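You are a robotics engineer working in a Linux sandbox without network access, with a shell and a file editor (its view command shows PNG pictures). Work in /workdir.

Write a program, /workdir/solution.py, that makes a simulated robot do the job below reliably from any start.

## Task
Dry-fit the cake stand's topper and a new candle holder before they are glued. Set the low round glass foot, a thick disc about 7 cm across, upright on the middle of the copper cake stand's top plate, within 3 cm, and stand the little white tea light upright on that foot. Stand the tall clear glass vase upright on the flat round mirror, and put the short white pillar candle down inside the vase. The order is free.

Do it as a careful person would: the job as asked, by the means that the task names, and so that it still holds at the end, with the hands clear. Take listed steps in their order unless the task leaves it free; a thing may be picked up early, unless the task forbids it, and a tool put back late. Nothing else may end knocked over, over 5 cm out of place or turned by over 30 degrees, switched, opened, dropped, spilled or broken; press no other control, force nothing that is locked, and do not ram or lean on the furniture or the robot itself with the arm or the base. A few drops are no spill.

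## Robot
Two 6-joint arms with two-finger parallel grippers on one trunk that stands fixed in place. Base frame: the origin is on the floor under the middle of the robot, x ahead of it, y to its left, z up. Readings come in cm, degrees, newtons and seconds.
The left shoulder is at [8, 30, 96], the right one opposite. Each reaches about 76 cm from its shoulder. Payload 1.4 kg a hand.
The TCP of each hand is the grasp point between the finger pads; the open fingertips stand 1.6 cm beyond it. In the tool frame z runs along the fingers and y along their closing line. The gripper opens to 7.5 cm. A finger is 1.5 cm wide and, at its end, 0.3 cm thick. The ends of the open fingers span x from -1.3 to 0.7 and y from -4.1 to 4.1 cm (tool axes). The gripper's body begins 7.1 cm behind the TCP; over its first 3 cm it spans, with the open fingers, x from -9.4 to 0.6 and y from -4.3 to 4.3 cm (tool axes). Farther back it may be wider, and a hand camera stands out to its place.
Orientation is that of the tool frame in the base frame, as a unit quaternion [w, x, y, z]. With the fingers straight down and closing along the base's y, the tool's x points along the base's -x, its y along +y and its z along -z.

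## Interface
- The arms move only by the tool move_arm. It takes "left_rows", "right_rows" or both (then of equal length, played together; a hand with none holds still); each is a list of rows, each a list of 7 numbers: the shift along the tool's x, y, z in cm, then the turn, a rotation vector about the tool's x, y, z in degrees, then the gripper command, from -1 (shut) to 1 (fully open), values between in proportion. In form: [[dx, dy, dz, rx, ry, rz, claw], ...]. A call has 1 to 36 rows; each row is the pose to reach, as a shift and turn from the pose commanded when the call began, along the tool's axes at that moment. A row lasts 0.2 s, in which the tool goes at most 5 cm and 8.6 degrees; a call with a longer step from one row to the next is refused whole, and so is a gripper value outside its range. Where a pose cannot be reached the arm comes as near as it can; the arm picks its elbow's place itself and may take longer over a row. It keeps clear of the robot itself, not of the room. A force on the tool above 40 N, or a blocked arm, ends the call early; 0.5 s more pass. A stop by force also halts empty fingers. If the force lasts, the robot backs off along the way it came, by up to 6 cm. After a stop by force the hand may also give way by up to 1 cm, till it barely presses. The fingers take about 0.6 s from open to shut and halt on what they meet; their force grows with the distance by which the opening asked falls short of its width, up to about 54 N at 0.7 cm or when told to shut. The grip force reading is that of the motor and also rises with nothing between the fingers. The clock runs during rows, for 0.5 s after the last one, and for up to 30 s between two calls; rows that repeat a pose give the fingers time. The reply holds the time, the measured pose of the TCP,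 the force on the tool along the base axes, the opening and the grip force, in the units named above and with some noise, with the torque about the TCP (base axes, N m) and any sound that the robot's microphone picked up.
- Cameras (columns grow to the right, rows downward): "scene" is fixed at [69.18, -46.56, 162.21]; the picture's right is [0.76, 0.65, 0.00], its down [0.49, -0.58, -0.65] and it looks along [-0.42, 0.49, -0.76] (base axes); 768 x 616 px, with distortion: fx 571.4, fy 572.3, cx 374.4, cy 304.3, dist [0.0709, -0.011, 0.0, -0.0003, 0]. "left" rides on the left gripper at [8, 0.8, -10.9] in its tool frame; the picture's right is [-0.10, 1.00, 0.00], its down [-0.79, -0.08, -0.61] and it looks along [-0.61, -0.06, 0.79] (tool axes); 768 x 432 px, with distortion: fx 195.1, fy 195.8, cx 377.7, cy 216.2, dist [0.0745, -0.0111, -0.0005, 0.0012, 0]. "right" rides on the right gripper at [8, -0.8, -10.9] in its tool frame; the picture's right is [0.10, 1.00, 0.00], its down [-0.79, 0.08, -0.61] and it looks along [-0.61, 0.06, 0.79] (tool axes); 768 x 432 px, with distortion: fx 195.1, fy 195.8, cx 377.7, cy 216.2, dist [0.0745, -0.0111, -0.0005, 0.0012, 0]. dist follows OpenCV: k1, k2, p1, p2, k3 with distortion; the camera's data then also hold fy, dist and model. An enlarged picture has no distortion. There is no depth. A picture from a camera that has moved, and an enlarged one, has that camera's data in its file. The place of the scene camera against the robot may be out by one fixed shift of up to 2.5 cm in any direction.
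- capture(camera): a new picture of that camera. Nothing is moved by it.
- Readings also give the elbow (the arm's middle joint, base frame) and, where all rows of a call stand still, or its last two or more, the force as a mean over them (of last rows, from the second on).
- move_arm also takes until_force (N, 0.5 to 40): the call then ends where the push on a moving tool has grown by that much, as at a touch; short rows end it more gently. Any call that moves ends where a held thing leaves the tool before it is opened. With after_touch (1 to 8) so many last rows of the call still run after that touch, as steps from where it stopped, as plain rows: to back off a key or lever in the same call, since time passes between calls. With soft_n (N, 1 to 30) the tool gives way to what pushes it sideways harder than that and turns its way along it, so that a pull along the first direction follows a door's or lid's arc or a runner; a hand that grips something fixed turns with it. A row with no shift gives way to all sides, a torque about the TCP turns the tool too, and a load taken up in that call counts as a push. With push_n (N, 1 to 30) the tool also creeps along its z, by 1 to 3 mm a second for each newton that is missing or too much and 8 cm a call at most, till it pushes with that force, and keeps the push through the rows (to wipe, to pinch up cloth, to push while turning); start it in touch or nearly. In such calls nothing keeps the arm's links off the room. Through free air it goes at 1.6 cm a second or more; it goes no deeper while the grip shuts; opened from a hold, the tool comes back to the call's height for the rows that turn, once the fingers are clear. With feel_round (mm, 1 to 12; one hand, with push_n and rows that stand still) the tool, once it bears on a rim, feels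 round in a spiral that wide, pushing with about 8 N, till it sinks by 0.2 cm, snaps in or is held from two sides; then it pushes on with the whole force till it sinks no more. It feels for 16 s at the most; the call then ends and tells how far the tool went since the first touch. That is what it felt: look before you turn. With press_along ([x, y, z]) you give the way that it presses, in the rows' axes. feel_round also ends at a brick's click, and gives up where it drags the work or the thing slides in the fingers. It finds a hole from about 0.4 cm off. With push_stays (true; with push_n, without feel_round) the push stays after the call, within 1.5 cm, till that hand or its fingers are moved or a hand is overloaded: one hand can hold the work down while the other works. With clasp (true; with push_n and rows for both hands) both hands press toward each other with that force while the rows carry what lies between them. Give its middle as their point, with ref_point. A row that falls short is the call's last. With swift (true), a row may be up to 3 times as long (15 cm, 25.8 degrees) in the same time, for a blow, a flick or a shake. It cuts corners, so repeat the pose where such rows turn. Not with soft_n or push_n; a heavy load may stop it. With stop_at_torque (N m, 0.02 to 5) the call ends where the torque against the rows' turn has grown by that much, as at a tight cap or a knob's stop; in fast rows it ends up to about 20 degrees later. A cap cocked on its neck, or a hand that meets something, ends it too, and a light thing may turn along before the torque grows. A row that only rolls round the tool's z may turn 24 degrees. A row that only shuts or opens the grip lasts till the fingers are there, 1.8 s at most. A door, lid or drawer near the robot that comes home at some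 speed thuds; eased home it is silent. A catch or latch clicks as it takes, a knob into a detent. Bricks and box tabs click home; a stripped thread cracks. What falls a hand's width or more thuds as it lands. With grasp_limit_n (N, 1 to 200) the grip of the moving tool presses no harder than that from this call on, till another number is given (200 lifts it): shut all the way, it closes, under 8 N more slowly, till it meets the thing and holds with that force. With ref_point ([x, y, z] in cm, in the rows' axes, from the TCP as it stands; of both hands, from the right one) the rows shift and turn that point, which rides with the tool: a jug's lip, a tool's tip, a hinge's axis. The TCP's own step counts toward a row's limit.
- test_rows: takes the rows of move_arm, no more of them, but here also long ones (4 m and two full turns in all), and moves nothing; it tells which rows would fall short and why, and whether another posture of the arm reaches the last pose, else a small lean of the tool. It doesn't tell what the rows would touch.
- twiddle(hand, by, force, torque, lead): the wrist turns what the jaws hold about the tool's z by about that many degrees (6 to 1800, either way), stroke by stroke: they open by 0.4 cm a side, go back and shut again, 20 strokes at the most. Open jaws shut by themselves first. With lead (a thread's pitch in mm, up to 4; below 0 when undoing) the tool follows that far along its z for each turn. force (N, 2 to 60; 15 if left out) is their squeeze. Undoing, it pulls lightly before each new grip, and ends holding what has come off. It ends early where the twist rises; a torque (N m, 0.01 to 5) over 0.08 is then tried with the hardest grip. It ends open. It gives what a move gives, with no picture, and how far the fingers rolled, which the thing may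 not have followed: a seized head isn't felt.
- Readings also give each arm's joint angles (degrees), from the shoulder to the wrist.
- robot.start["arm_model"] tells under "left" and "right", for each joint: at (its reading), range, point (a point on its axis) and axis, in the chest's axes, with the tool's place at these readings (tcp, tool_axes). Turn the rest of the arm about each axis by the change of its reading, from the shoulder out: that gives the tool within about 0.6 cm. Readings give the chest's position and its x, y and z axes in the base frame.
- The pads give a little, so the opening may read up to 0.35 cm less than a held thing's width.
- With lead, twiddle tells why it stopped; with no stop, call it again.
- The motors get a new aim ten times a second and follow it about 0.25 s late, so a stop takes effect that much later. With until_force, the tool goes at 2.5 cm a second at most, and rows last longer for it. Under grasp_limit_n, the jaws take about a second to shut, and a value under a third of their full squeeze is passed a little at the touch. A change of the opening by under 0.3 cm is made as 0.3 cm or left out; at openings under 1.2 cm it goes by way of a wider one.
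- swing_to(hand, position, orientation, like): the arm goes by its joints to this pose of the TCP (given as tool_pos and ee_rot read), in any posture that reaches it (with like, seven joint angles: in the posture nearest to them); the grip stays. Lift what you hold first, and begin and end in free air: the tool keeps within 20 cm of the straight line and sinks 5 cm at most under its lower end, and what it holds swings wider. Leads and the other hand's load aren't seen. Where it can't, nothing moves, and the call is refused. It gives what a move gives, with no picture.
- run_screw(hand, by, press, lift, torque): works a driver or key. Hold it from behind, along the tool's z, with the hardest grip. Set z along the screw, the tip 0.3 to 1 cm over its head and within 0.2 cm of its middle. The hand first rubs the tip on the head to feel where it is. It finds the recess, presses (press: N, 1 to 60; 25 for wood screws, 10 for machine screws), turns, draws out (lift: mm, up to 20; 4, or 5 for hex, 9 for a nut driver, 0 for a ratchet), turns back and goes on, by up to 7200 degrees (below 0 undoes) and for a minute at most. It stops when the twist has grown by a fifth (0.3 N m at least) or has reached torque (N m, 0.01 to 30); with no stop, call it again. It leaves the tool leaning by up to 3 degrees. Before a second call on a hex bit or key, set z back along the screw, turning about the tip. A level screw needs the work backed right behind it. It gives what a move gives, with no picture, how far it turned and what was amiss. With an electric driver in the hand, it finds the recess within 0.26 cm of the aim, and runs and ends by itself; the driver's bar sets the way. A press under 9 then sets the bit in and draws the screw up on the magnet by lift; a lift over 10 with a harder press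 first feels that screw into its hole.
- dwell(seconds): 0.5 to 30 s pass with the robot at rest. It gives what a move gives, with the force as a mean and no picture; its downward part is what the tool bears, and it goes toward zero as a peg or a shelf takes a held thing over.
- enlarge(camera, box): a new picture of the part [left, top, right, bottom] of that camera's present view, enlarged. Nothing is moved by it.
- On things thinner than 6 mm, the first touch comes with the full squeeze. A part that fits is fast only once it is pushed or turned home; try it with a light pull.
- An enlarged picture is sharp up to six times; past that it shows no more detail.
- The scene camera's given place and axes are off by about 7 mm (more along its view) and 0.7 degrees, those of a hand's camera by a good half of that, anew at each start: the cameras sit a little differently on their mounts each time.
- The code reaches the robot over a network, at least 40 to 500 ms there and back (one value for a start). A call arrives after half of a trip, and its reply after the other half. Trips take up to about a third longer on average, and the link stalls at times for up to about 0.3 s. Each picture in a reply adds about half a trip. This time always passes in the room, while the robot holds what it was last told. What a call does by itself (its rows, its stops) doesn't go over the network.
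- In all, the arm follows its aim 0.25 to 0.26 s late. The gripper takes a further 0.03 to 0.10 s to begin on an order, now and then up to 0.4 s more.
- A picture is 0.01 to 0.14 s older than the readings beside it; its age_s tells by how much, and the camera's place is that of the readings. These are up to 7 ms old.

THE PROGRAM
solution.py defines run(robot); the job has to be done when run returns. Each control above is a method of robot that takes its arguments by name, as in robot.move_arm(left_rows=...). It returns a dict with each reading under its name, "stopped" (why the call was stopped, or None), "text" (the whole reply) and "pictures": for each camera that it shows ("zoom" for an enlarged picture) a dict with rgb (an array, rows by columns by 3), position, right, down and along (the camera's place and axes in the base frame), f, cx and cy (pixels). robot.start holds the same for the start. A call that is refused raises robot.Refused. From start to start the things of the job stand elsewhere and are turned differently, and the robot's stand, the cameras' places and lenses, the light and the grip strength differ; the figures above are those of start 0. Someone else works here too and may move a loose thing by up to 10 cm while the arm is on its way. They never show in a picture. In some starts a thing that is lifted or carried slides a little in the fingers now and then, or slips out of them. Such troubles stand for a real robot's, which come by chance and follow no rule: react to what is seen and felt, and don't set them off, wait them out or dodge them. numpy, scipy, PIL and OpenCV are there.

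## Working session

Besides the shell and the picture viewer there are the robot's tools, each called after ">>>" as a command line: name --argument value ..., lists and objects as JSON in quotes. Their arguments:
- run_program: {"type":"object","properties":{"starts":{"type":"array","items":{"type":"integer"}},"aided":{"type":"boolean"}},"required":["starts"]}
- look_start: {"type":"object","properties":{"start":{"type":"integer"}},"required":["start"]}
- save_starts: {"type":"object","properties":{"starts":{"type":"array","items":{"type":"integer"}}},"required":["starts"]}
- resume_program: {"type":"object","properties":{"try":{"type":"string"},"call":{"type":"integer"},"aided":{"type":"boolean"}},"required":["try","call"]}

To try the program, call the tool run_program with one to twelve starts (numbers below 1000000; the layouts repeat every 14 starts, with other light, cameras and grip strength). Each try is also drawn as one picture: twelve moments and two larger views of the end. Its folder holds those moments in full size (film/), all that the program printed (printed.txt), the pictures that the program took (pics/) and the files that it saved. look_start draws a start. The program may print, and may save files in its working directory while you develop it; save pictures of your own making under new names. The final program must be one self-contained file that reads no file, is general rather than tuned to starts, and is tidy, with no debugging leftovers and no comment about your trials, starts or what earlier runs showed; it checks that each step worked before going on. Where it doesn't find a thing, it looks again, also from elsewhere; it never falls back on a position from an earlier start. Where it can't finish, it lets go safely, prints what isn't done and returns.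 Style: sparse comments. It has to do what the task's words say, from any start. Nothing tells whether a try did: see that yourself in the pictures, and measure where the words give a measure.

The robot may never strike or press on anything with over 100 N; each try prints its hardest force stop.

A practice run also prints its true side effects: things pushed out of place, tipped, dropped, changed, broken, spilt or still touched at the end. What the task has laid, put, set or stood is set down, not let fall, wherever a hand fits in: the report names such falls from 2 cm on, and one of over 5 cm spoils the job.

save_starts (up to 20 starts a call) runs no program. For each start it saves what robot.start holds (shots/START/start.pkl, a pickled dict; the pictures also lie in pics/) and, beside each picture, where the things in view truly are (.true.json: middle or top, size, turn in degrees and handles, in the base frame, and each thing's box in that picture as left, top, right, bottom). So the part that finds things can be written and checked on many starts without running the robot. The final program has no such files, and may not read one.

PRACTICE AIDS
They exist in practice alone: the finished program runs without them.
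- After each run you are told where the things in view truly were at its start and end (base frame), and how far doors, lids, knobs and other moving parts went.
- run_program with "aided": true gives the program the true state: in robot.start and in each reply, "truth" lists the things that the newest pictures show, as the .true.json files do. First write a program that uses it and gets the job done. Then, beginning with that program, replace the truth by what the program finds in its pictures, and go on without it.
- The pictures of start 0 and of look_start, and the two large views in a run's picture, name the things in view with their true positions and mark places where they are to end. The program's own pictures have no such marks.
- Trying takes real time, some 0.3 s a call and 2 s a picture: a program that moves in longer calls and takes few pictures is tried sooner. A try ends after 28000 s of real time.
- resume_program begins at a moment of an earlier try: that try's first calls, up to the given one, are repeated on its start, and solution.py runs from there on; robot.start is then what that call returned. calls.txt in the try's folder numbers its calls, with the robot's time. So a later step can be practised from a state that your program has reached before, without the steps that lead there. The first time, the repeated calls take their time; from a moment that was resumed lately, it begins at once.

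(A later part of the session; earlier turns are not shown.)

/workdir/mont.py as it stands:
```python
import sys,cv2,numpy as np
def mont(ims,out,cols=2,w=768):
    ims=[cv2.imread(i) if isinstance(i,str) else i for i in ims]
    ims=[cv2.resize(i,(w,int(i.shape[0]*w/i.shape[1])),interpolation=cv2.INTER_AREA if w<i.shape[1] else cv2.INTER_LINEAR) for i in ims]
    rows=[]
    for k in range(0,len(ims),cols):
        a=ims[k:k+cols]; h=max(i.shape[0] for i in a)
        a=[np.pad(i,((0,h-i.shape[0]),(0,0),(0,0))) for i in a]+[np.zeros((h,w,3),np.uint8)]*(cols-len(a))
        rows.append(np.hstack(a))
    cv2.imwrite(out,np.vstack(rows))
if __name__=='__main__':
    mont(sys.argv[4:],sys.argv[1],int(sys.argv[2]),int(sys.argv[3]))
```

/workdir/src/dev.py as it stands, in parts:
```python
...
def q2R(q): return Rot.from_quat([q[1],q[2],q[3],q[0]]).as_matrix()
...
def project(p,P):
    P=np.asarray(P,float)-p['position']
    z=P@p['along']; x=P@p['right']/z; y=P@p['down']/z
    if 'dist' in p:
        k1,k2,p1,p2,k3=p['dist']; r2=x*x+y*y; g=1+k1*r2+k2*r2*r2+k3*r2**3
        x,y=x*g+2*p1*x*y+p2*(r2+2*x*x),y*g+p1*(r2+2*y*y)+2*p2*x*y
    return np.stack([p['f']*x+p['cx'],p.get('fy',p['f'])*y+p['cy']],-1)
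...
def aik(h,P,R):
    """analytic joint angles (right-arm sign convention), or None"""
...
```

>>> run_program --starts '[2,8]' --aided true

```text
start 2: the program ran to its end; ended at 156 s after 173 calls; force stops 0; side effects: none; picture: runs/008_start2/film.png
truly, at the start (base frame, cm): glass foot middle [54.5, 6.9, 77.2], turned -6.0 degrees; cake stand's top plate top [38.5, 20.3, 97.6], turned -46.0 degrees; tea light middle [29.1, -3.8, 77.8], turned 120.0 degrees; glass foot's top top [54.5, 6.9, 78.5], turned -6.0 degrees; glass vase middle [47.2, -23.5, 85.0], turned 8.0 degrees; round mirror top [42.4, -7.1, 76.3], turned -45.0 degrees; short pillar candle middle [64.3, -7.7, 80.7], turned -53.0 degrees; cake stand middle [38.5, 20.1, 87.5], turned -46.0 degrees; loaded glue stick middle [46.7, 35.7, 77.6], slid to 0.0 (shut 0.0, open 9.6); glue gun switch middle [50.2, 37.4, 79.0], slid to 0.6 (shut 0.0, open 0.6); glue gun middle [55.2, 39.2, 77.3], turned -9.0 degrees; glue gun trigger middle [53.2, 38.8, 77.3], turned to -0.0 degrees (shut 0.0, open 17.0); wire stand middle [59.3, 35.8, 77.4], turned to -0.0 degrees (shut 0.0, open 75.0); short candle holder middle [64.5, 27.9, 85.8], turned -25.0 degrees; bead trim middle [41.9, 7.0, 77.2]; tall candle holder middle [65.1, 36.9, 87.8], turned -5.0 degrees
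truly, at the end (base frame, cm): glass foot middle [54.5, 6.9, 77.2], turned -6.0 degrees; cake stand's top plate top [38.5, 20.4, 97.6], turned -46.0 degrees; tea light middle [29.1, -3.8, 77.8], turned 120.0 degrees; glass foot's top top [54.5, 6.9, 78.5], turned -6.0 degrees; glass vase middle [47.2, -23.5, 85.0], turned 8.0 degrees; round mirror top [42.4, -7.1, 76.3], turned -45.0 degrees; short pillar candle middle [64.3, -7.7, 80.7], turned -53.0 degrees; cake stand middle [38.5, 20.2, 87.5], turned -46.0 degrees; bead trim middle [41.9, 7.0, 77.2]; loaded glue stick middle [46.7, 35.7, 77.6], slid to 0.0 (shut 0.0, open 9.6); short candle holder middle [64.5, 27.9, 85.8], turned -25.0 degrees; glue gun switch middle [50.2, 37.4, 79.0], slid to 0.6 (shut 0.0, open 0.6); glue gun middle [55.2, 39.2, 77.3], turned -9.0 degrees; tall candle holder middle [65.1, 36.9, 87.8], turned -5.0 degrees; glue gun trigger middle [53.2, 38.8, 77.3], turned to -0.0 degrees (shut 0.0, open 17.0); round mirror middle [42.4, -7.1, 76.1], turned -45.0 degrees
truly, parts that move: loaded glue stick slides from 0 (shut) to 96 (open) mm: 0 at the start, 0 to 0 on the way, 0 at the end; glue gun switch slides from 0 (shut) to 6 (open) mm: 6 at the start, 6 to 6 on the way, 6 at the end; glue gun trigger turns from 0 (shut) to 17 (open) degrees: -0 at the start, -0 to -0 on the way, -0 at the end; wire stand turns from 0 (shut) to 75 (open) degrees: -0 at the start, -0 to -0 on the way, -0 at the end
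13  0.12] rot [-0.2 -0.4  0.3] F [-8.0, 5.2, -6.4] w 7.5 0.1 
146 pose left t 132.0 cmd [ 34.5  -3.9 100. ] err [ 0.04 -0.19  0.48] rot [-1.2 -0.   0.3] F [0.3, -1.0, 1.8] w 7.5 0.0 
148 step left t 133.1 cmd [ 34.19  -4.89 100.1 ] err [-0.1   0.12  0.05] rot [-0.5  0.3 -0.2] F [-4.2, 6.9, -3.8] w 7.5 0.2 
149 step left t 134.0 cmd [34.26 -5.63 99.69] err [-0.01  0.27  0.13] rot [-0.4  0.3 -0.2] F [-3.1, 6.7, -2.0] w 7.5 0.0 
150 step left t 134.9 cmd [34.21 -6.19 99.63] err [0.06 0.18 0.13] rot [-0.6  0.2 -0.2] F [-1.0, 3.0, -0.5] w 7.5 0.1 
151 step left t 135.8 cmd [34.27 -6.17 99.33] err [-0.    0.1   0.39] rot [-0.6  0.2 -0.2] F [0.4, 0.5, 1.7] w 7.5 0.0 
153 pose left t 137.9 cmd [30.5 -1.9 92. ] err [ 0.14 -0.28  0.45] rot [-0.6 -0.9 -0.4] F [-1.3, 1.8, 1.9] w 7.5 0.0 
155 step left t 139.1 cmd [30.86 -1.37 92.19] err [ 0.04 -0.32  0.11] rot [-0.2 -0.5 -0.1] F [5.5, -6.7, 1.7] w 7.5 0.2 
156 step left t 140.0 cmd [30.37 -0.93 91.89] err [-0.07  0.06 -0.59] rot [ 0.9  0.5 -0. ] F [3.6, -5.2, -0.5] w 7.5 0.1 
157 step left t 140.9 cmd [30.89 -1.57 92.44] err [-0.03 -0.02  0.16] rot [-0.2 -0.6  0. ] F [-3.6, 4.3, -1.0] w 7.5 0.1 
158 step left t 141.8 cmd [30.88 -2.32 92.25] err [0.07 0.22 0.07] rot [-0.2 -0.4 -0.1] F [-3.8, 5.8, -1.8] w 7.5 0.2 
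160 pose left t 144.4 cmd [ 30.5  -1.9 106. ] err [-0.12 -0.19 -0.48] rot [ 0.4  0.5 -0.5] F [5.2, -5.2, 3.4] w 7.5 0.0 
162 step left t 145.7 cmd [ 30.53  -1.74 105.41] err [-0.03 -0.09 -0.2 ] rot [ 0.3  0.3 -0.2] F [4.8, -6.2, 3.7] w 7.5 0.0 
163 step left t 146.6 cmd [ 29.87  -1.62 105.13] err [ 0.12  0.04 -0.27] rot [ 0.2  0.5 -0.1] F [3.8, -1.9, 2.1] w 7.5 0.0 
164 step left t 147.5 cmd [ 30.01  -1.16 104.14] err [-0.07 -0.08 -0.26] rot [0.3 0.5 0.1] F [2.9, -4.5, 3.2] w 7.5 0.0 
165 step left t 148.4 cmd [ 30.16  -0.43 103.96] err [ 0.12 -0.05 -0.2 ] rot [0.4 0.3 0.2] F [4.0, -5.1, 3.7] w 7.5 0.1 
167 pose left t 151.8 cmd [ 38.5  20.1 108. ] err [-0.04 -0.3  -0.08] rot [-0.   0.5 -0.1] F [4.0, -3.8, 4.4] w 7.5 0.0 
169 step left t 152.9 cmd [ 38.01  20.55 108.15] err [ 0.2  -0.26 -0.01] rot [-0.1 -0.1  0.1] F [2.2, -2.3, -0.2] w 7.5 0.0 
170 step left t 153.8 cmd [ 38.55  20.34 107.26] err [-0.08 -0.13  0.23] rot [-0.1 -0.1  0.1] F [2.2, -1.0, 3.4] w 7.5 0.1 
171 step left t 154.7 cmd [ 38.49  20.08 107.73] err [-0.1   0.03 -0.02] rot [-0.1 -0.1 -0. ] F [-2.3, 2.1, -3.9] w 7.5 0.1 
172 step left t 155.6 cmd [ 38.6   19.1  107.01] err [-0.04  0.08  0.43] rot [-0.3 -0.5 -0.3] F [0.2, 1.5, 0.1] w 7.5 0.0

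start 8: the program ran to its end; ended at 166 s after 173 calls; force stops 0; side effects: none; picture: runs/008_start8/film.png
truly, at the start (base frame, cm): glass foot middle [59.9, 12.1, 77.2], turned 42.0 degrees; cake stand's top plate top [41.9, 16.8, 97.6], turned -45.0 degrees; tea light middle [32.4, -6.6, 77.8], turned 97.0 degrees; glass foot's top top [59.9, 12.1, 78.5], turned 42.0 degrees; glass vase middle [62.6, -26.2, 85.0], turned -97.0 degrees; round mirror top [46.0, -10.6, 76.3], turned -45.0 degrees; short pillar candle middle [62.2, -1.4, 80.7], turned -45.0 degrees; cake stand middle [41.9, 16.6, 87.5], turned -45.0 degrees; loaded glue stick middle [50.2, 32.2, 77.6], slid to 0.0 (shut 0.0, open 9.6); round mirror middle [46.0, -10.6, 76.1], turned -45.0 degrees; glue gun middle [58.7, 35.7, 77.3], turned -9.0 degrees; glue gun trigger middle [56.8, 35.2, 77.3], turned to -0.0 degrees (shut 0.0, open 17.0); bead trim middle [45.4, 3.5, 77.2]; wire stand middle [62.9, 32.2, 77.4], turned to -0.0 degrees (shut 0.0, open 75.0); short candle holder middle [68.0, 24.4, 85.8], turned -25.0 degrees; tall candle holder middle [68.6, 33.4, 87.8], turned -5.0 degrees
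truly, at the end (base frame, cm): glass foot middle [59.9, 12.1, 77.2], turned 42.0 degrees; cake stand's top plate top [41.9, 16.8, 97.6], turned -45.0 degrees; tea light middle [32.4, -6.6, 77.8], turned 97.0 degrees; glass foot's top top [59.9, 12.1, 78.5], turned 42.0 degrees; glass vase middle [62.6, -26.2, 85.0], turned -97.0 degrees; round mirror top [46.0, -10.6, 76.3], turned -45.0 degrees; short pillar candle middle [62.2, -1.4, 80.7], turned -45.0 degrees; cake stand middle [41.9, 16.6, 87.5], turned -45.0 degrees; bead trim middle [45.4, 3.5, 77.2]; loaded glue stick middle [50.2, 32.2, 77.6], slid to 0.0 (shut 0.0, open 9.6); short candle holder middle [68.0, 24.4, 85.8], turned -25.0 degrees; glue gun middle [58.7, 35.7, 77.3], turned -9.0 degrees; tall candle holder middle [68.6, 33.4, 87.8], turned -5.0 degrees; glue gun trigger middle [56.8, 35.2, 77.3], turned to -0.0 degrees (shut 0.0, open 17.0); round mirror middle [46.0, -10.6, 76.1], turned -45.0 degrees; ribbon spool middle [74.1, 17.6, 78.9], turned -45.0 degrees
truly, parts that move: loaded glue stick slides from 0 (shut) to 96 (open) mm: 0 at the start, 0 to 0 on the way, 0 at the end; glue gun trigger turns from 0 (shut) to 17 (open) degrees: -0 at the start, -0 to -0 on the way, -0 at the end; wire stand turns from 0 (shut) to 75 (open) degrees: -0 at the start, -0 to -0 on the way, -0 at the end; glue gun switch slides from 0 (shut) to 6 (open) mm: 6 at the start, 6 to 6 on the way, 6 at the end
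6 -0.03  0.4 ] rot [-0.5 -0.5  0.3] F [-7.8, 4.9, -6.0] w 7.5 0.0 
146 pose left t 140.8 cmd [ 37.9  -7.4 100. ] err [-0.02 -0.08 -0.03] rot [-0.5  0.3  0.3] F [4.0, -5.1, 3.4] w 7.5 0.0 
148 step left t 142.2 cmd [ 37.59  -8.39 100.1 ] err [-0.06  0.05  0.42] rot [-0.9 -0.3 -0.2] F [-5.5, 7.4, -3.3] w 7.5 0.0 
149 step left t 143.1 cmd [37.66 -9.13 99.69] err [0.   0.05 0.3 ] rot [-0.7 -0.3 -0.3] F [-4.8, 7.3, -3.6] w 7.5 0.1 
150 step left t 144.1 cmd [37.61 -9.69 99.63] err [0.04 0.04 0.34] rot [-0.8 -0.4 -0.3] F [-5.7, 9.3, -5.2] w 7.5 0.1 
151 step left t 145.0 cmd [37.67 -9.67 99.33] err [-0.   -0.03  0.58] rot [-0.8 -0.4 -0.3] F [0.6, 0.3, 0.3] w 7.5 0.1 
153 pose left t 147.3 cmd [33.9 -5.4 92. ] err [ 0.16 -0.18  0.38] rot [-0.3 -0.7 -0.5] F [2.2, -3.2, 3.3] w 7.5 0.0 
155 step left t 148.6 cmd [34.26 -4.87 92.19] err [-0.05 -0.   -0.28] rot [0.5 0.1 0. ] F [4.6, -7.4, 2.0] w 7.5 0.0 
156 step left t 149.6 cmd [33.77 -4.43 91.89] err [-0.06  0.05 -0.64] rot [ 1.2  0.5 -0.1] F [3.2, -6.5, 0.9] w 7.5 0.0 
157 step left t 150.5 cmd [34.29 -5.07 92.44] err [ 0.04 -0.07  0.54] rot [-0.6 -0.9 -0.1] F [-5.0, 5.4, -0.8] w 7.5 0.0 
158 step left t 151.5 cmd [34.28 -5.82 92.25] err [0.16 0.13 0.29] rot [-0.1 -0.5 -0.2] F [-6.7, 10.3, -3.1] w 7.5 0.1 
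160 pose left t 154.2 cmd [ 33.9  -5.4 106. ] err [-0.17 -0.16 -0.29] rot [ 0.6  0.7 -0.6] F [3.1, -4.1, 2.3] w 7.5 0.0 
162 step left t 155.5 cmd [ 33.93  -5.24 105.41] err [-0.06 -0.18 -0.35] rot [ 0.5  0.9 -0.4] F [6.5, -6.6, 5.3] w 7.5 0.0 
163 step left t 156.4 cmd [ 33.27  -5.12 105.13] err [ 0.05  0.03 -0.29] rot [ 0.5  0.9 -0.4] F [5.7, -4.6, 4.0] w 7.5 0.0 
164 step left t 157.4 cmd [ 33.41  -4.66 104.14] err [-0.06 -0.13 -0.28] rot [ 0.5  0.9 -0.1] F [3.6, -4.0, 3.0] w 7.5 0.1 
165 step left t 158.3 cmd [ 33.56  -3.93 103.96] err [ 0.01 -0.05 -0.33] rot [0.7 0.8 0.2] F [2.7, -4.1, 2.4] w 7.5 0.1 
167 pose left t 161.8 cmd [ 41.9  16.6 108. ] err [-0.01 -0.2  -0.29] rot [-0.   0.9  0.1] F [3.1, -2.2, 3.3] w 7.5 0.0 
169 step left t 163.2 cmd [ 41.41  17.05 108.15] err [ 0.09 -0.22 -0.31] rot [0.1 0.6 0.2] F [2.4, -2.0, 2.1] w 7.5 0.1 
170 step left t 164.1 cmd [ 41.95  16.84 107.26] err [-0.06 -0.13  0.05] rot [-0.1  0.2  0.2] F [2.8, -2.5, 3.7] w 7.5 0.1 
171 step left t 165.1 cmd [ 41.89  16.58 107.73] err [-0.11  0.01 -0.28] rot [-0.1  0.2  0.1] F [-2.0, 1.1, -2.9] w 7.5 0.0 
172 step left t 166.0 cmd [ 42.    15.6  107.01] err [-0.25  0.09  0.05] rot [ 0.1  0.4 -0.1] F [-2.1, 3.1, -2.2] w 7.5 0.0
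```

```bash
cd /workdir; cat > t.py <<'E'
import sys; sys.path.insert(0,'src')
from dev import *
np.set_printoptions(linewidth=200,suppress=True,precision=2,floatmode='fixed',sign=' ')
prev=None
for t,r in pickle.load(open('runs/008_start2/log.pkl','rb'))[12:82]:
    if 'cmd' in r:
        h='right'
        qc=aik(h,*r['cmd'][h]); qm=aik(h,np.array(r[h+'_tool_pos']),q2R(r[h+'_ee_rot']))
        qj=np.array(r[h+'_joint angles'])
        k=[0,1,3,4,5,6]
        if prev is not None: print(t[:4],'dcmd',(qc-prev)[k],'lag',(qc-qj)[k],'ez',np.round(r[h+'_tool_pos'][2]-r['cmd'][h][0][2],2))
        prev=qc
E
python3 t.py
```

```text
pose dcmd [  9.07  25.93 -24.37  -3.57   0.65   1.78] lag [ 0.27  0.55 -0.65  0.19  0.20  0.20] ez 0.11
step dcmd [ 0.00  0.22 -1.48  1.25  0.00  0.00] lag [ 0.17  0.78 -1.02  0.45  0.10  0.20] ez 0.07
step dcmd [ 0.00  0.26 -1.53  1.28  0.00  0.00] lag [ 0.17  0.84 -1.26  0.72  0.10  0.20] ez 0.01
step dcmd [ 0.00  0.29 -1.59  1.30  0.00  0.00] lag [ 0.17  0.73 -0.75  0.62  0.20  0.20] ez 0.14
step dcmd [ 0.00  0.33 -1.66  1.33  0.00  0.00] lag [ 0.17  0.76 -0.91  0.55  0.20  0.20] ez 0.11
step dcmd [ 0.00  0.37 -1.73  1.36  0.00  0.00] lag [ 0.17  0.94 -1.14  0.60  0.20  0.20] ez 0.13
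step dcmd [ 0.00 -0.37  1.73 -1.36  0.00  0.00] lag [ 0.17  0.56 -0.01 -0.05  0.20  0.20] ez 0.36
step dcmd [ 0.00 -0.33  1.66 -1.33  0.00  0.00] lag [ 0.17  0.23  0.15 -0.28  0.20  0.20] ez 0.23
step dcmd [ 0.00 -0.29  1.59 -1.30  0.00  0.00] lag [ 0.17 -0.06  0.54 -0.48  0.20  0.20] ez 0.23
step dcmd [ 0.00 -0.26  1.53 -1.28  0.00  0.00] lag [ 0.07 -0.22 -0.02 -0.25  0.20  0.20] ez -0.21
step dcmd [ 0.00 -0.22  1.48 -1.25  0.00  0.00] lag [ 0.07 -0.45  0.35 -0.31  0.20  0.10] ez -0.17
pose dcmd [ 0.00 13.12  5.91 -7.03  0.00 -0.00] lag [ 0.17  0.37  0.07 -0.34  0.20  0.20] ez 0.27
step dcmd [ 0.00 -0.20 -0.82  1.02  0.00  0.00] lag [ 0.07  0.07 -0.35  0.18  0.20  0.10] ez -0.11
step dcmd [ 0.00 -0.18 -0.85  1.03  0.00  0.00] lag [ 0.07 -0.11 -0.20  0.21  0.20  0.20] ez -0.13
step dcmd [ 0.00 -0.16 -0.88  1.04  0.00  0.00] lag [ 0.17 -0.17 -0.38  0.25  0.20  0.20] ez -0.32
step dcmd [ 0.00 -0.14 -0.92  1.05  0.00  0.00] lag [-0.13 -0.31 -0.50  0.41  0.10  0.10] ez -0.48
step dcmd [ 0.00 -0.12 -0.95  1.07  0.00  0.00] lag [-0.03 -0.53 -0.45  0.27  0.10  0.20] ez -0.52
step dcmd [ 0.00  0.12  0.95 -1.07  0.00  0.00] lag [-0.03 -0.31  0.50 -0.29  0.10  0.10] ez -0.03
step dcmd [ 0.00  0.14  0.92 -1.05  0.00  0.00] lag [-0.03 -0.17  0.42 -0.35  0.10  0.20] ez -0.01
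step dcmd [ 0.00  0.16  0.88 -1.04  0.00  0.00] lag [-0.03 -0.11  0.50 -0.29  0.10  0.10] ez 0.15
step dcmd [ 0.00  0.18  0.85 -1.03  0.00  0.00] lag [-0.03  0.07  0.25 -0.22  0.10  0.10] ez 0.19
step dcmd [ 0.00  0.20  0.82 -1.02  0.00  0.00] lag [-0.03  0.37  0.17 -0.24  0.10  0.10] ez 0.32
pose dcmd [ 3.06  4.89  1.49 -1.36 -0.31 36.40] lag [ 0.33  0.65  0.06  0.10 -0.11  0.50] ez 0.49
step dcmd [-0.29  0.77 -1.35  0.58 -0.03 -0.29] lag [ 0.24  0.72 -0.59  0.28 -0.14  0.21] ez 0.24
step dcmd [-0.29  0.79 -1.38  0.60 -0.03 -0.29] lag [-0.05  0.71 -0.47  0.27 -0.17 -0.08] ez 0.33
step dcmd [ 0.41  0.55 -0.98  0.42  0.04  0.41] lag [ 0.27  0.66 -0.35  0.29 -0.13  0.33] ez 0.32
step dcmd [ 0.41  0.57 -1.00  0.43  0.04  0.41] lag [ 0.47  0.53 -0.25  0.23 -0.09  0.44] ez 0.31
step dcmd [ 0.29 -0.80  1.41 -0.61  0.03  0.29] lag [ 0.37 -0.17  0.36 -0.09 -0.07  0.43] ez 0.08
step dcmd [ 0.30 -0.78  1.37 -0.59  0.03  0.29] lag [ 0.36 -0.85  0.23 -0.18 -0.04  0.42] ez -0.5
step dcmd [-0.41 -0.56  0.97 -0.42 -0.04 -0.41] lag [ 0.15 -0.80  0.11 -0.10 -0.08  0.11] ez -0.53
step dcmd [-0.41 -0.54  0.95 -0.40 -0.04 -0.41] lag [-0.17 -0.75  0.06 -0.10 -0.11 -0.20] ez -0.51
pose dcmd [  0.20 -13.16  13.82 -15.61   1.89 -82.06] lag [-0.27 -0.70  0.17 -0.11 -0.12 -0.35] ez -0.44
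step dcmd [-0.32  0.70 -1.08  0.37 -0.11 -0.30] lag [-0.18 -0.11 -0.71  0.27 -0.13 -0.35] ez -0.42
step dcmd [-0.31  0.70 -1.10  0.39 -0.11 -0.29] lag [-0.09  0.50 -0.60  0.55 -0.13 -0.34] ez 0.15
step dcmd [ 0.44  0.50 -0.79  0.30  0.15  0.41] lag [ 0.15  0.80 -0.89  0.65  0.02  0.07] ez 0.21
step dcmd [ 0.44  0.51 -0.80  0.31  0.15  0.41] lag [ 0.38  0.80 -0.69  0.55  0.17  0.28] ez 0.29
step dcmd [ 0.31 -0.70  1.11 -0.39  0.11  0.30] lag [ 0.30  0.20  0.02  0.16  0.27  0.28] ez 0.13
step dcmd [ 0.32 -0.70  1.09 -0.38  0.11  0.30] lag [ 0.22 -0.49  0.00  0.08  0.28  0.28] ez -0.4
step dcmd [-0.44 -0.51  0.79 -0.30 -0.15 -0.41] lag [-0.02 -0.90  0.20 -0.02  0.13 -0.04] ez -0.55
step dcmd [-0.44 -0.50  0.78 -0.29 -0.15 -0.42] lag [-0.27 -0.90  0.27 -0.11 -0.02 -0.15] ez -0.57
pose dcmd [  3.73 -19.55  -0.16   9.84   1.91 -28.29] lag [ 0.06 -0.65 -0.59  0.73  0.09 -0.34] ez -0.73
step dcmd [-0.40  0.69 -0.82  0.11 -0.20 -0.35] lag [-0.14  0.04 -0.81  0.74 -0.01 -0.39] ez -0.37
step dcmd [-0.40  0.69 -0.84  0.12 -0.20 -0.34] lag [-0.24  0.73 -0.85  0.56 -0.21 -0.34] ez 0.08
step dcmd [ 0.49  0.57 -0.69  0.15  0.25  0.43] lag [ 0.06  0.70 -0.64  0.41 -0.07  0.09] ez 0.19
step dcmd [ 0.49  0.57 -0.71  0.16  0.24  0.42] lag [ 0.24  0.67 -0.75  0.57  0.18  0.21] ez 0.09
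step dcmd [ 0.40 -0.69  0.84 -0.13  0.20  0.35] lag [ 0.24  0.08 -0.01  0.44  0.27  0.36] ez 0.12
step dcmd [ 0.41 -0.68  0.82 -0.12  0.20  0.35] lag [ 0.25 -0.60  0.42  0.42  0.28  0.31] ez -0.13
step dcmd [-0.49 -0.58  0.70 -0.15 -0.24 -0.42] lag [-0.04 -0.88  0.62  0.27  0.13 -0.11] ez -0.18
step dcmd [-0.50 -0.57  0.69 -0.14 -0.25 -0.43] lag [-0.34 -0.65  0.31  0.13 -0.11 -0.34] ez -0.27
pose dcmd [ -9.33  25.15 -25.35 -19.98  -3.49  73.94] lag [-0.17  0.50 -0.34 -0.15  0.30  0.40] ez 0.24
step dcmd [ 0.00  0.09 -1.28  1.19  0.00  0.00] lag [-0.17  0.58 -0.72  0.54  0.30  0.40] ez 0.28
step dcmd [ 0.00  0.12 -1.33  1.21  0.00  0.00] lag [-0.07  0.70 -0.95  0.85  0.30  0.40] ez 0.26
step dcmd [ 0.00  0.15 -1.39  1.24  0.00  0.00] lag [-0.07  0.66 -0.74  0.69  0.30  0.40] ez 0.4
step dcmd [ 0.00  0.19 -1.45  1.26  0.00  0.00] lag [-0.07  0.84 -0.99  0.85  0.30  0.40] ez 0.35
step dcmd [ 0.00  0.23 -1.52  1.29  0.00  0.00] lag [-0.07  0.67 -0.91  0.94  0.30  0.40] ez 0.3
step dcmd [ 0.00 -0.23  1.52 -1.29  0.00  0.00] lag [-0.07  0.44  0.31  0.05  0.30  0.40] ez 0.7
step dcmd [ 0.00 -0.19  1.45 -1.26  0.00  0.00] lag [-0.17  0.26  0.16 -0.41  0.30  0.40] ez 0.31
step dcmd [ 0.00 -0.15  1.39 -1.24  0.00  0.00] lag [-0.07  0.20  0.35 -0.35  0.30  0.40] ez 0.3
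```

```bash
cd /workdir; cat > reg0.py <<'E'
import sys; sys.path.insert(0,'src')
from dev import *
from scipy.optimize import least_squares
np.set_printoptions(linewidth=200,suppress=True,precision=2,floatmode='fixed',sign=' ')
Z=76.; RES=0.125
xs=np.arange(15,95,RES); ys=np.arange(-50,50,RES)
G=np.stack(np.meshgrid(xs,ys,[Z],indexing='ij'),-1)[:,:,0]
def axes(p): return np.array([p['right'],p['down'],p['along']]).T
def moved(p,x):
    R=Rot.from_rotvec(x[3:]).as_matrix()@axes(p); q=dict(p); q['position']=p['position']+x[:3]; q['right'],q['down'],q['along']=R.T; return q
def rect(p,hand=False):
    uv=project(p,G).astype(np.float32); H,W=p['rgb'].shape[:2]
    z=(G-p['position'])@p['along']; dist=np.linalg.norm(G-p['position'],axis=-1)
    ok=(z>0.42*dist)&(uv[...,0]>1)&(uv[...,0]<W-2)&(uv[...,1]>1)&(uv[...,1]<H-2)
    g=np.log(p['rgb'].astype(np.float32)@np.float32([0.15,.4,.45])+10)
    if hand:
        ok&=dist**2/(p['position'][2]-Z)<90
        ok&=~((uv[...,1]>188)&(abs(uv[...,0]-368)<70+(uv[...,1]-188)*0.9))
    im=cv2.remap(g,uv[...,0],uv[...,1],cv2.INTER_LINEAR)
    return im,ok
def band(im,ok):
    w=ok.astype(np.float32)
    b=lambda s: cv2.GaussianBlur(im*w,(0,0),s)/(cv2.GaussianBlur(w,(0,0),s)+1e-6)
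    d=(b(1.3)-b(5))*w
    return np.tanh(d/0.03).astype(np.float32)
def matches(ref,rok,im,ok,S,P=18):
    out=[]
    for i in range(P+S,len(xs)-P-S,P):
        for j in range(P+S,len(ys)-P-S,P):
            if not ok[i-P:i+P+1,j-P:j+P+1].all() or not rok[i,j]: continue
            c=cv2.matchTemplate(ref[i-P-S:i+P+S+1,j-P-S:j+P+S+1],im[i-P:i+P+1,j-P:j+P+1],cv2.TM_CCOEFF_NORMED)
            a,b=np.unravel_index(c.argmax(),c.shape)
            if c[a,b]<0.45 or min(a,b)==0 or max(a,b)==2*S: continue
            da=0.5*(c[a+1,b]-c[a-1,b])/(2*c[a,b]-c[a+1,b]-c[a-1,b]); db=0.5*(c[a,b+1]-c[a,b-1])/(2*c[a,b]-c[a,b+1]-c[a,b-1])
            out.append([*G[i,j],*(G[i,j]+RES*np.array([a+da-S,b+db-S,0])),c[a,b]])
    return np.array(out).reshape(-1,7)
def hit(p,ray):  # camera-frame rays to the table
    d=ray@axes(p).T; return p['position']+d*((Z-p['position'][2])/d[:,2])[:,None]
def analyse(path):
    log=pickle.load(open(path,'rb'))
    sc=log[0][1]['pictures']['scene']
    ref=np.zeros(G.shape[:2],np.float32); rok=np.zeros(G.shape[:2],bool)
    for t,r in log:
        if t=='tile':
            im,ok=rect(r['pictures']['zoom']); b=band(im,ok); ref[ok]=b[ok]; rok|=ok
    cv2.imwrite('v/ref.png',ref*120+128)
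    views=[];last=None
    for t,r in log:
        if 'right_tool_pos' in r: last=r
        for h in ('left','right'):
            if t=='cap' and h in r['pictures']:
                p=r['pictures'][h]; x=np.zeros(6)
                for S in (40,10,4):
                    q=moved(p,x); im,ok=rect(q,True); b=band(im,ok); m=matches(ref,rok,b,ok,S)
                    if len(m)<8: break
                    rays=(m[:,:3]-q['position'])@axes(q)
                    Hm,inl=cv2.findHomography(m[:,:2],m[:,3:5],cv2.RANSAC,0.3)
                    inl=inl.ravel()>0
                    f=lambda x:np.r_[((hit(moved(p,x),rays[inl])-m[inl,3:6])[:,:2]/0.1).ravel(),x[:3]/3,x[3:]/0.1]
                    x=least_squares(f,x,loss='soft_l1').x
                else:
                    views.append((h,p,x,rays[inl],(m[inl,3:6]-sc['position'])@axes(sc),last))
                    if len(views)==3: cv2.imwrite('v/hand.png',b*120+128)
    def f(x):
        s=moved(sc,x[:6]); out=[x[:3]/2,x[3:6]/0.012]
        for k,(h,p,_,a,b,_) in enumerate(views):
            y=x[6+6*k:12+6*k]; out+=[((hit(moved(p,y),a)-hit(s,b))[:,:2]/0.08).ravel(),y[:3]/1.5,y[3:]/0.1]
        return np.concatenate(out)
    x=least_squares(f,np.concatenate([np.zeros(6)]+[v[2] for v in views]),loss='soft_l1',x_scale='jac').x
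    print('scene',x[:3],np.degrees(x[3:6]))
    s=moved(sc,x[:6]); out=[]
    for k,(h,p,_,a,b,r) in enumerate(views):
        y=x[6+6*k:12+6*k]; res=(hit(moved(p,y),a)-hit(s,b))[:,:2]
        R=q2R(r[h+'_ee_rot']); T=np.array(r[h+'_tool_pos'])
        dT=y[:3]+np.cross(y[3:],T-p['position'])
        print(h[0],len(a),'rms %.2f'%res.std(),'cam',y[:3],'tcp',dT,'rot(base)',np.degrees(y[3:]),'rot(tool)',np.degrees(R.T@y[3:]),'q',np.round(r[h+'_joint angles']).astype(int)[[0,1,3,4,5,6]])
        out.append((h,p,y,r))
    return s,out
if __name__=='__main__':
    for a in sys.argv[1:]: pickle.dump(analyse(a),open(a+'.reg','wb'))
E
time python3 reg0.py runs/008_start2/log.pkl runs/008_start8/log.pkl; python3 mont.py v/a.png 2 800 v/ref.png v/hand.png
```

```text
scene [-48.73  -4.05 -63.86] [ 0.62 -0.20 -0.04]
r 154 rms 0.02 cam [  0.18  10.74 -25.12] tcp [  0.02  10.88 -25.19] rot(base) [ 1.17  1.28 -0.03] rot(tool) [-1.54  0.45  0.66] q [ 32  24  70  63  90   0]
r 151 rms 0.02 cam [ -0.00  10.54 -24.96] tcp [ -0.18  10.70 -25.05] rot(base) [ 1.19  1.41  0.05] rot(tool) [-1.65  0.55  0.60] q [ 32  26  69  64  90   0]
r 81 rms 0.01 cam [ -1.10   9.76 -17.33] tcp [ -1.30  10.01 -17.34] rot(base) [ 1.72  1.35 -0.17] rot(tool) [-2.12  0.22  0.55] q [ 32  38  75  57  90   0]
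r 82 rms 0.02 cam [ -1.06   9.73 -17.38] tcp [ -1.22   9.97 -17.37] rot(base) [ 1.74  1.24 -0.30] rot(tool) [-2.05  0.11  0.67] q [ 32  38  75  57  90   0]
r 89 rms 0.02 cam [  1.90   3.03 -14.92] tcp [  1.75   3.10 -15.04] rot(base) [ 1.03  0.94 -0.73] rot(tool) [-0.95  0.91  0.86] q [ 35  42  77  55  90  36]
r 79 rms 0.02 cam [  2.07   2.81 -14.30] tcp [  1.90   2.91 -14.43] rot(base) [ 1.01  0.99 -0.57] rot(tool) [-0.96  0.98  0.67] q [ 35  44  77  55  90  37]
r 67 rms 0.02 cam [ -6.08  12.72 -16.40] tcp [ -6.33  12.93 -16.26] rot(base) [ 1.31  1.42  0.21] rot(tool) [-1.59 -1.04  0.42] q [ 36  31  91  40  92 -45]
r 67 rms 0.02 cam [ -6.09  12.69 -16.34] tcp [ -6.37  12.92 -16.21] rot(base) [ 1.35  1.54  0.30] rot(tool) [-1.73 -1.08  0.35] q [ 36  31  90  40  92 -46]
r 141 rms 0.02 cam [ -6.70  13.00 -27.83] tcp [ -7.01  13.20 -27.64] rot(base) [ 1.23  1.53  0.43] rot(tool) [-0.96 -1.68  0.53] q [ 39  11  91  48  93 -74]
r 157 rms 0.02 cam [ -6.65  12.81 -28.18] tcp [ -7.05  13.02 -27.99] rot(base) [ 1.24  1.66  0.82] rot(tool) [-1.10 -1.92  0.25] q [ 40  11  90  49  94 -74]
r 38 rms 0.01 cam [ -9.45   6.21 -20.34] tcp [ -9.66   6.51 -20.46] rot(base) [ 0.72  1.10  1.48] rot(tool) [-1.89  0.58 -0.05] q [ 30  35  66  29  90   0]
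r 37 rms 0.01 cam [ -9.59   6.13 -20.29] tcp [ -9.80   6.43 -20.43] rot(base) [ 0.68  1.19  1.48] rot(tool) [-1.90  0.68 -0.05] q [ 30  36  65  30  90   0]
r 99 rms 0.01 cam [ -7.30   2.18 -15.82] tcp [ -7.51   2.40 -15.92] rot(base) [ 0.90  1.30  0.93] rot(tool) [-1.75  0.50  0.25] q [ 37  45  61  34  90   0]
r 97 rms 0.01 cam [ -7.37   2.17 -16.03] tcp [ -7.59   2.38 -16.14] rot(base) [ 0.84  1.34  0.98] rot(tool) [-1.76  0.57  0.21] q [ 37  45  61  34  90   0]
r 109 rms 0.01 cam [ -4.10  -0.88 -23.18] tcp [ -4.24  -0.59 -23.45] rot(base) [ 0.76  1.31  1.01] rot(tool) [-0.32  1.79  0.10] q [ 30  31  71  39  87  56]
r 112 rms 0.01 cam [ -3.97  -0.91 -23.23] tcp [ -4.12  -0.62 -23.52] rot(base) [ 0.81  1.40  0.98] rot(tool) [-0.29  1.86  0.16] q [ 30  31  70  39  87  56]
r 143 rms 0.02 cam [  4.37  12.14 -28.56] tcp [  4.24  12.30 -28.56] rot(base) [ 1.32  1.07 -0.14] rot(tool) [-1.55  0.14  0.70] q [ 34  15  74  71  90   0]
r 144 rms 0.02 cam [  4.40  12.25 -28.51] tcp [  4.27  12.40 -28.52] rot(base) [ 1.25  1.10 -0.12] rot(tool) [-1.52  0.20  0.67] q [ 34  15  74  72  90   0]
l 17 rms 0.02 cam [  5.05 -20.40 -29.78] tcp [  5.58 -20.18 -28.84] rot(base) [ 0.39 -4.78  0.89] rot(tool) [-1.95 -4.47  0.07] q [ 16   0  84  67  90   0]
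l 16 rms 0.02 cam [  5.23 -21.18 -30.60] tcp [  5.82 -20.96 -29.48] rot(base) [-0.24 -5.38  1.21] rot(tool) [-1.75 -5.22 -0.40] q [15 -1 83 68 89 -2]
l 58 rms 0.02 cam [  6.05  -9.93 -29.24] tcp [  6.16 -10.19 -28.47] rot(base) [-2.65 -2.19 -0.34] rot(tool) [ 0.52 -3.42  0.09] q [ 44   8  77  60  90   0]
l 62 rms 0.02 cam [  6.58 -10.03 -29.12] tcp [  6.59 -10.28 -28.54] rot(base) [-2.14 -1.44 -0.58] rot(tool) [ 0.76 -2.53  0.19] q [ 45   7  78  60  90   0]
l 20 rms 0.02 cam [ -0.55  -7.11 -26.29] tcp [ -0.58  -7.50 -24.86] rot(base) [-5.50 -3.34 -1.04] rot(tool) [ 2.37 -6.01 -0.86] q [ 38  18  74  43  90   0]
l 31 rms 0.01 cam [ -1.20  -6.55 -25.91] tcp [ -1.14  -6.63 -25.27] rot(base) [-1.43 -2.37 -0.18] rot(tool) [-0.09 -2.75  0.34] q [ 39  21  70  44  91   1]
l 88 rms 0.02 cam [  0.51  -6.41 -25.52] tcp [  0.90  -6.69 -24.96] rot(base) [-2.36 -2.52  0.39] rot(tool) [-2.59 -2.31 -0.14] q [ 54  22  74  58  91 -36]
l 94 rms 0.01 cam [  0.61  -4.73 -24.99] tcp [  0.95  -5.03 -24.45] rot(base) [-2.41 -2.22  0.26] rot(tool) [-2.29 -2.36 -0.14] q [ 56  26  70  58  92 -35]
l 109 rms 0.02 cam [  6.50  -5.48 -20.71] tcp [  6.92  -5.96 -20.02] rot(base) [-3.04 -2.58  0.06] rot(tool) [-0.24 -3.98 -0.04] q [ 53  30  79  61  90   0]
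l 108 rms 0.02 cam [  6.31  -5.40 -20.73] tcp [  6.77  -5.87 -20.04] rot(base) [-3.07 -2.57  0.31] rot(tool) [-0.23 -4.00 -0.29] q [ 52  31  77  62  90   0]
l 95 rms 0.02 cam [ 10.72  -2.75 -29.34] tcp [ 11.22  -2.99 -28.38] rot(base) [-2.41 -4.04  0.24] rot(tool) [ 2.27 -4.07  0.67] q [ 47  10  80  60  87  45]
l 98 rms 0.02 cam [ 10.99  -3.89 -27.79] tcp [ 11.39  -4.13 -26.96] rot(base) [-2.39 -3.34  0.18] rot(tool) [ 2.30 -3.39  0.42] q [ 46   6  89  56  87  44]
l 36 rms 0.01 cam [  0.39 -24.08 -31.95] tcp [  0.90 -24.36 -31.22] rot(base) [-2.34 -3.35  0.36] rot(tool) [-2.91 -2.74 -0.92] q [ 25  -4  90  64  94 -53]
l 39 rms 0.01 cam [  0.37 -23.58 -31.37] tcp [  0.92 -23.82 -30.65] rot(base) [-2.05 -3.66  0.38] rot(tool) [-3.28 -2.54 -0.76] q [ 26  -4  92  62  94 -52]
scene [-36.97  29.13 -70.74] [-0.44  0.20 -0.41]
r 179 rms 0.01 cam [  0.39   7.73 -25.67] tcp [  0.48   7.77 -25.53] rot(base) [-0.37 -1.05  0.46] rot(tool) [ 0.56 -0.79 -0.72] q [ 26  29  64  66  90   0]
r 186 rms 0.01 cam [  0.25   7.70 -25.31] tcp [  0.31   7.74 -25.19] rot(base) [-0.40 -0.91  0.56] rot(tool) [ 0.50 -0.65 -0.79] q [ 26  30  63  66  90   0]
r 127 rms 0.01 cam [ -0.75   7.25 -17.77] tcp [ -0.63   7.34 -17.61] rot(base) [-0.08 -1.13  0.70] rot(tool) [ 0.43 -0.98 -0.79] q [ 26  41  70  59  90   0]
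r 131 rms 0.01 cam [ -0.97   7.09 -17.99] tcp [ -0.85   7.19 -17.83] rot(base) [-0.03 -1.16  0.70] rot(tool) [ 0.39 -1.03 -0.78] q [ 26  41  69  59  90   0]
r 117 rms 0.01 cam [  1.65   0.05 -15.40] tcp [  1.86   0.09 -15.21] rot(base) [-0.23 -1.23  0.50] rot(tool) [ 0.02 -1.22 -0.58] q [ 28  45  72  57  90  36]
r 114 rms 0.01 cam [  1.84  -0.22 -14.60] tcp [  2.07  -0.14 -14.40] rot(base) [-0.22 -1.31  0.80] rot(tool) [-0.01 -1.29 -0.86] q [ 29  46  73  57  90  37]
r 117 rms 0.01 cam [ -5.81  10.62 -16.72] tcp [ -5.82  10.60 -16.74] rot(base) [-0.51 -0.69  0.72] rot(tool) [ 0.63  0.09 -0.93] q [ 29  34  84  42  92 -46]
r 119 rms 0.02 cam [ -5.61  10.61 -16.61] tcp [ -5.63  10.60 -16.64] rot(base) [-0.47 -0.68  0.76] rot(tool) [ 0.59  0.05 -0.95] q [ 30  34  86  41  92 -46]
r 176 rms 0.02 cam [ -6.21  11.14 -28.26] tcp [ -6.14  11.07 -28.32] rot(base) [-0.50 -0.79  0.32] rot(tool) [ 0.58  0.44 -0.67] q [ 32  14  87  50  93 -74]
r 169 rms 0.02 cam [ -6.19  11.01 -28.55] tcp [ -6.31  10.86 -28.73] rot(base) [-1.13 -0.14  0.89] rot(tool) [-0.27  0.56 -1.30] q [ 33  14  86  50  94 -74]
r 44 rms 0.02 cam [ -9.25   3.42 -20.84] tcp [ -9.32   3.57 -20.66] rot(base) [ 0.56 -0.59  0.69] rot(tool) [-0.68 -0.78 -0.26] q [ 25  39  58  33  90   0]
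r 32 rms 0.01 cam [ -9.51   3.34 -20.29] tcp [ -9.64   3.55 -20.37] rot(base) [-0.95 -0.16  1.11] rot(tool) [-0.24  0.27 -1.42] q [ 25  41  57  33  90   0]
r 84 rms 0.01 cam [ -7.19  -0.43 -16.03] tcp [ -7.17  -0.41 -15.93] rot(base) [-0.70 -1.05  0.30] rot(tool) [ 0.68 -0.52 -0.97] q [ 32  48  57  35  90   0]
r 79 rms 0.01 cam [ -7.20  -0.52 -16.30] tcp [ -7.23  -0.41 -16.14] rot(base) [-0.10 -0.95  0.59] rot(tool) [ 0.07 -0.75 -0.83] q [ 32  48  55  36  90   0]
r 144 rms 0.01 cam [ -4.46  -3.89 -23.73] tcp [ -4.32  -3.89 -23.41] rot(base) [-0.90 -1.46  0.39] rot(tool) [-0.25 -1.20 -1.26] q [ 25  34  66  40  87  56]
r 146 rms 0.01 cam [ -4.27  -4.03 -23.70] tcp [ -4.13  -4.02 -23.39] rot(base) [-0.81 -1.43  0.45] rot(tool) [-0.32 -1.12 -1.23] q [ 25  34  66  40  87  57]
r 205 rms 0.01 cam [  4.85   9.52 -29.06] tcp [  4.97   9.54 -28.89] rot(base) [-0.32 -1.17  0.38] rot(tool) [ 0.62 -0.90 -0.63] q [ 27  18  70  72  90   0]
r 210 rms 0.01 cam [  4.87   9.42 -29.01] tcp [  4.98   9.46 -28.84] rot(base) [-0.32 -1.23  0.46] rot(tool) [ 0.64 -0.96 -0.72] q [ 27  18  70  72  90   0]
l 7 rms 0.02 cam [  5.15 -23.19 -30.68] tcp [  4.80 -23.22 -31.42] rot(base) [ 0.92  3.26 -0.56] rot(tool) [ 0.49  3.38  0.38] q [ 21  10  73  67  91   1]
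l 20 rms 0.01 cam [  5.52 -24.29 -31.76] tcp [  5.70 -23.48 -32.10] rot(base) [ 1.51  1.05  3.34] rot(tool) [-2.58  1.52 -2.36] q [19  8 73 69 90 -1]
l 8 rms 0.03 cam [  7.72 -13.21 -30.61] tcp [  7.06 -13.33 -31.70] rot(base) [ 1.76  5.19 -1.63] rot(tool) [ 2.85  4.95 -0.00] q [ 44  19  63  63  90   0]
l 23 rms 0.01 cam [  1.13  -8.22 -25.95] tcp [  1.11  -7.89 -26.46] rot(base) [ 1.78  4.45  2.79] rot(tool) [ 3.32  2.72 -3.50] q [ 53  36  54  64  91 -36]
l 77 rms 0.01 cam [  6.74  -7.64 -21.04] tcp [  7.23  -6.64 -21.64] rot(base) [ 4.72 -0.82  2.51] rot(tool) [-3.93  3.25 -1.79] q [ 52  43  57  69  90   0]
l 82 rms 0.02 cam [  6.50  -7.49 -21.22] tcp [  6.97  -6.34 -21.94] rot(base) [ 5.37 -0.44  2.79] rot(tool) [-4.10  3.97 -2.06] q [ 52  44  54  71  90   0]
l 16 rms 0.02 cam [ 11.01  -4.42 -30.05] tcp [ 11.21  -3.98 -30.05] rot(base) [ 1.47 -0.66  1.40] rot(tool) [-1.82 -0.99 -0.53] q [ 47  22  64  65  87  46]
l 75 rms 0.02 cam [ 11.50  -5.97 -28.51] tcp [ 11.67  -4.74 -29.03] rot(base) [ 4.45  0.91  3.66] rot(tool) [-5.39 -0.15 -2.22] q [ 46  18  75  58  87  45]
l 74 rms 0.01 cam [  0.03 -27.10 -32.48] tcp [  0.27 -26.36 -33.25] rot(base) [ 3.13  2.50  3.39] rot(tool) [ 1.22  4.71 -1.97] q [ 28   6  80  64  93 -54]
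l 68 rms 0.01 cam [  0.21 -26.46 -31.93] tcp [  0.50 -25.71 -32.67] rot(base) [ 3.08  2.37  3.58] rot(tool) [ 1.07  4.72 -2.10] q [ 29   6  83  62  94 -53][ WARN:0@0.662] global loadsave.cpp:1063 imwrite_ Unsupported depth image for selected encoder is fallbacked to CV_8U.
/workdir/reg0.py:12: RuntimeWarning: overflow encountered in cast
  uv=project(p,G).astype(np.float32); H,W=p['rgb'].shape[:2]

real	0m41.226s
user	0m48.990s
sys	0m2.695s
```

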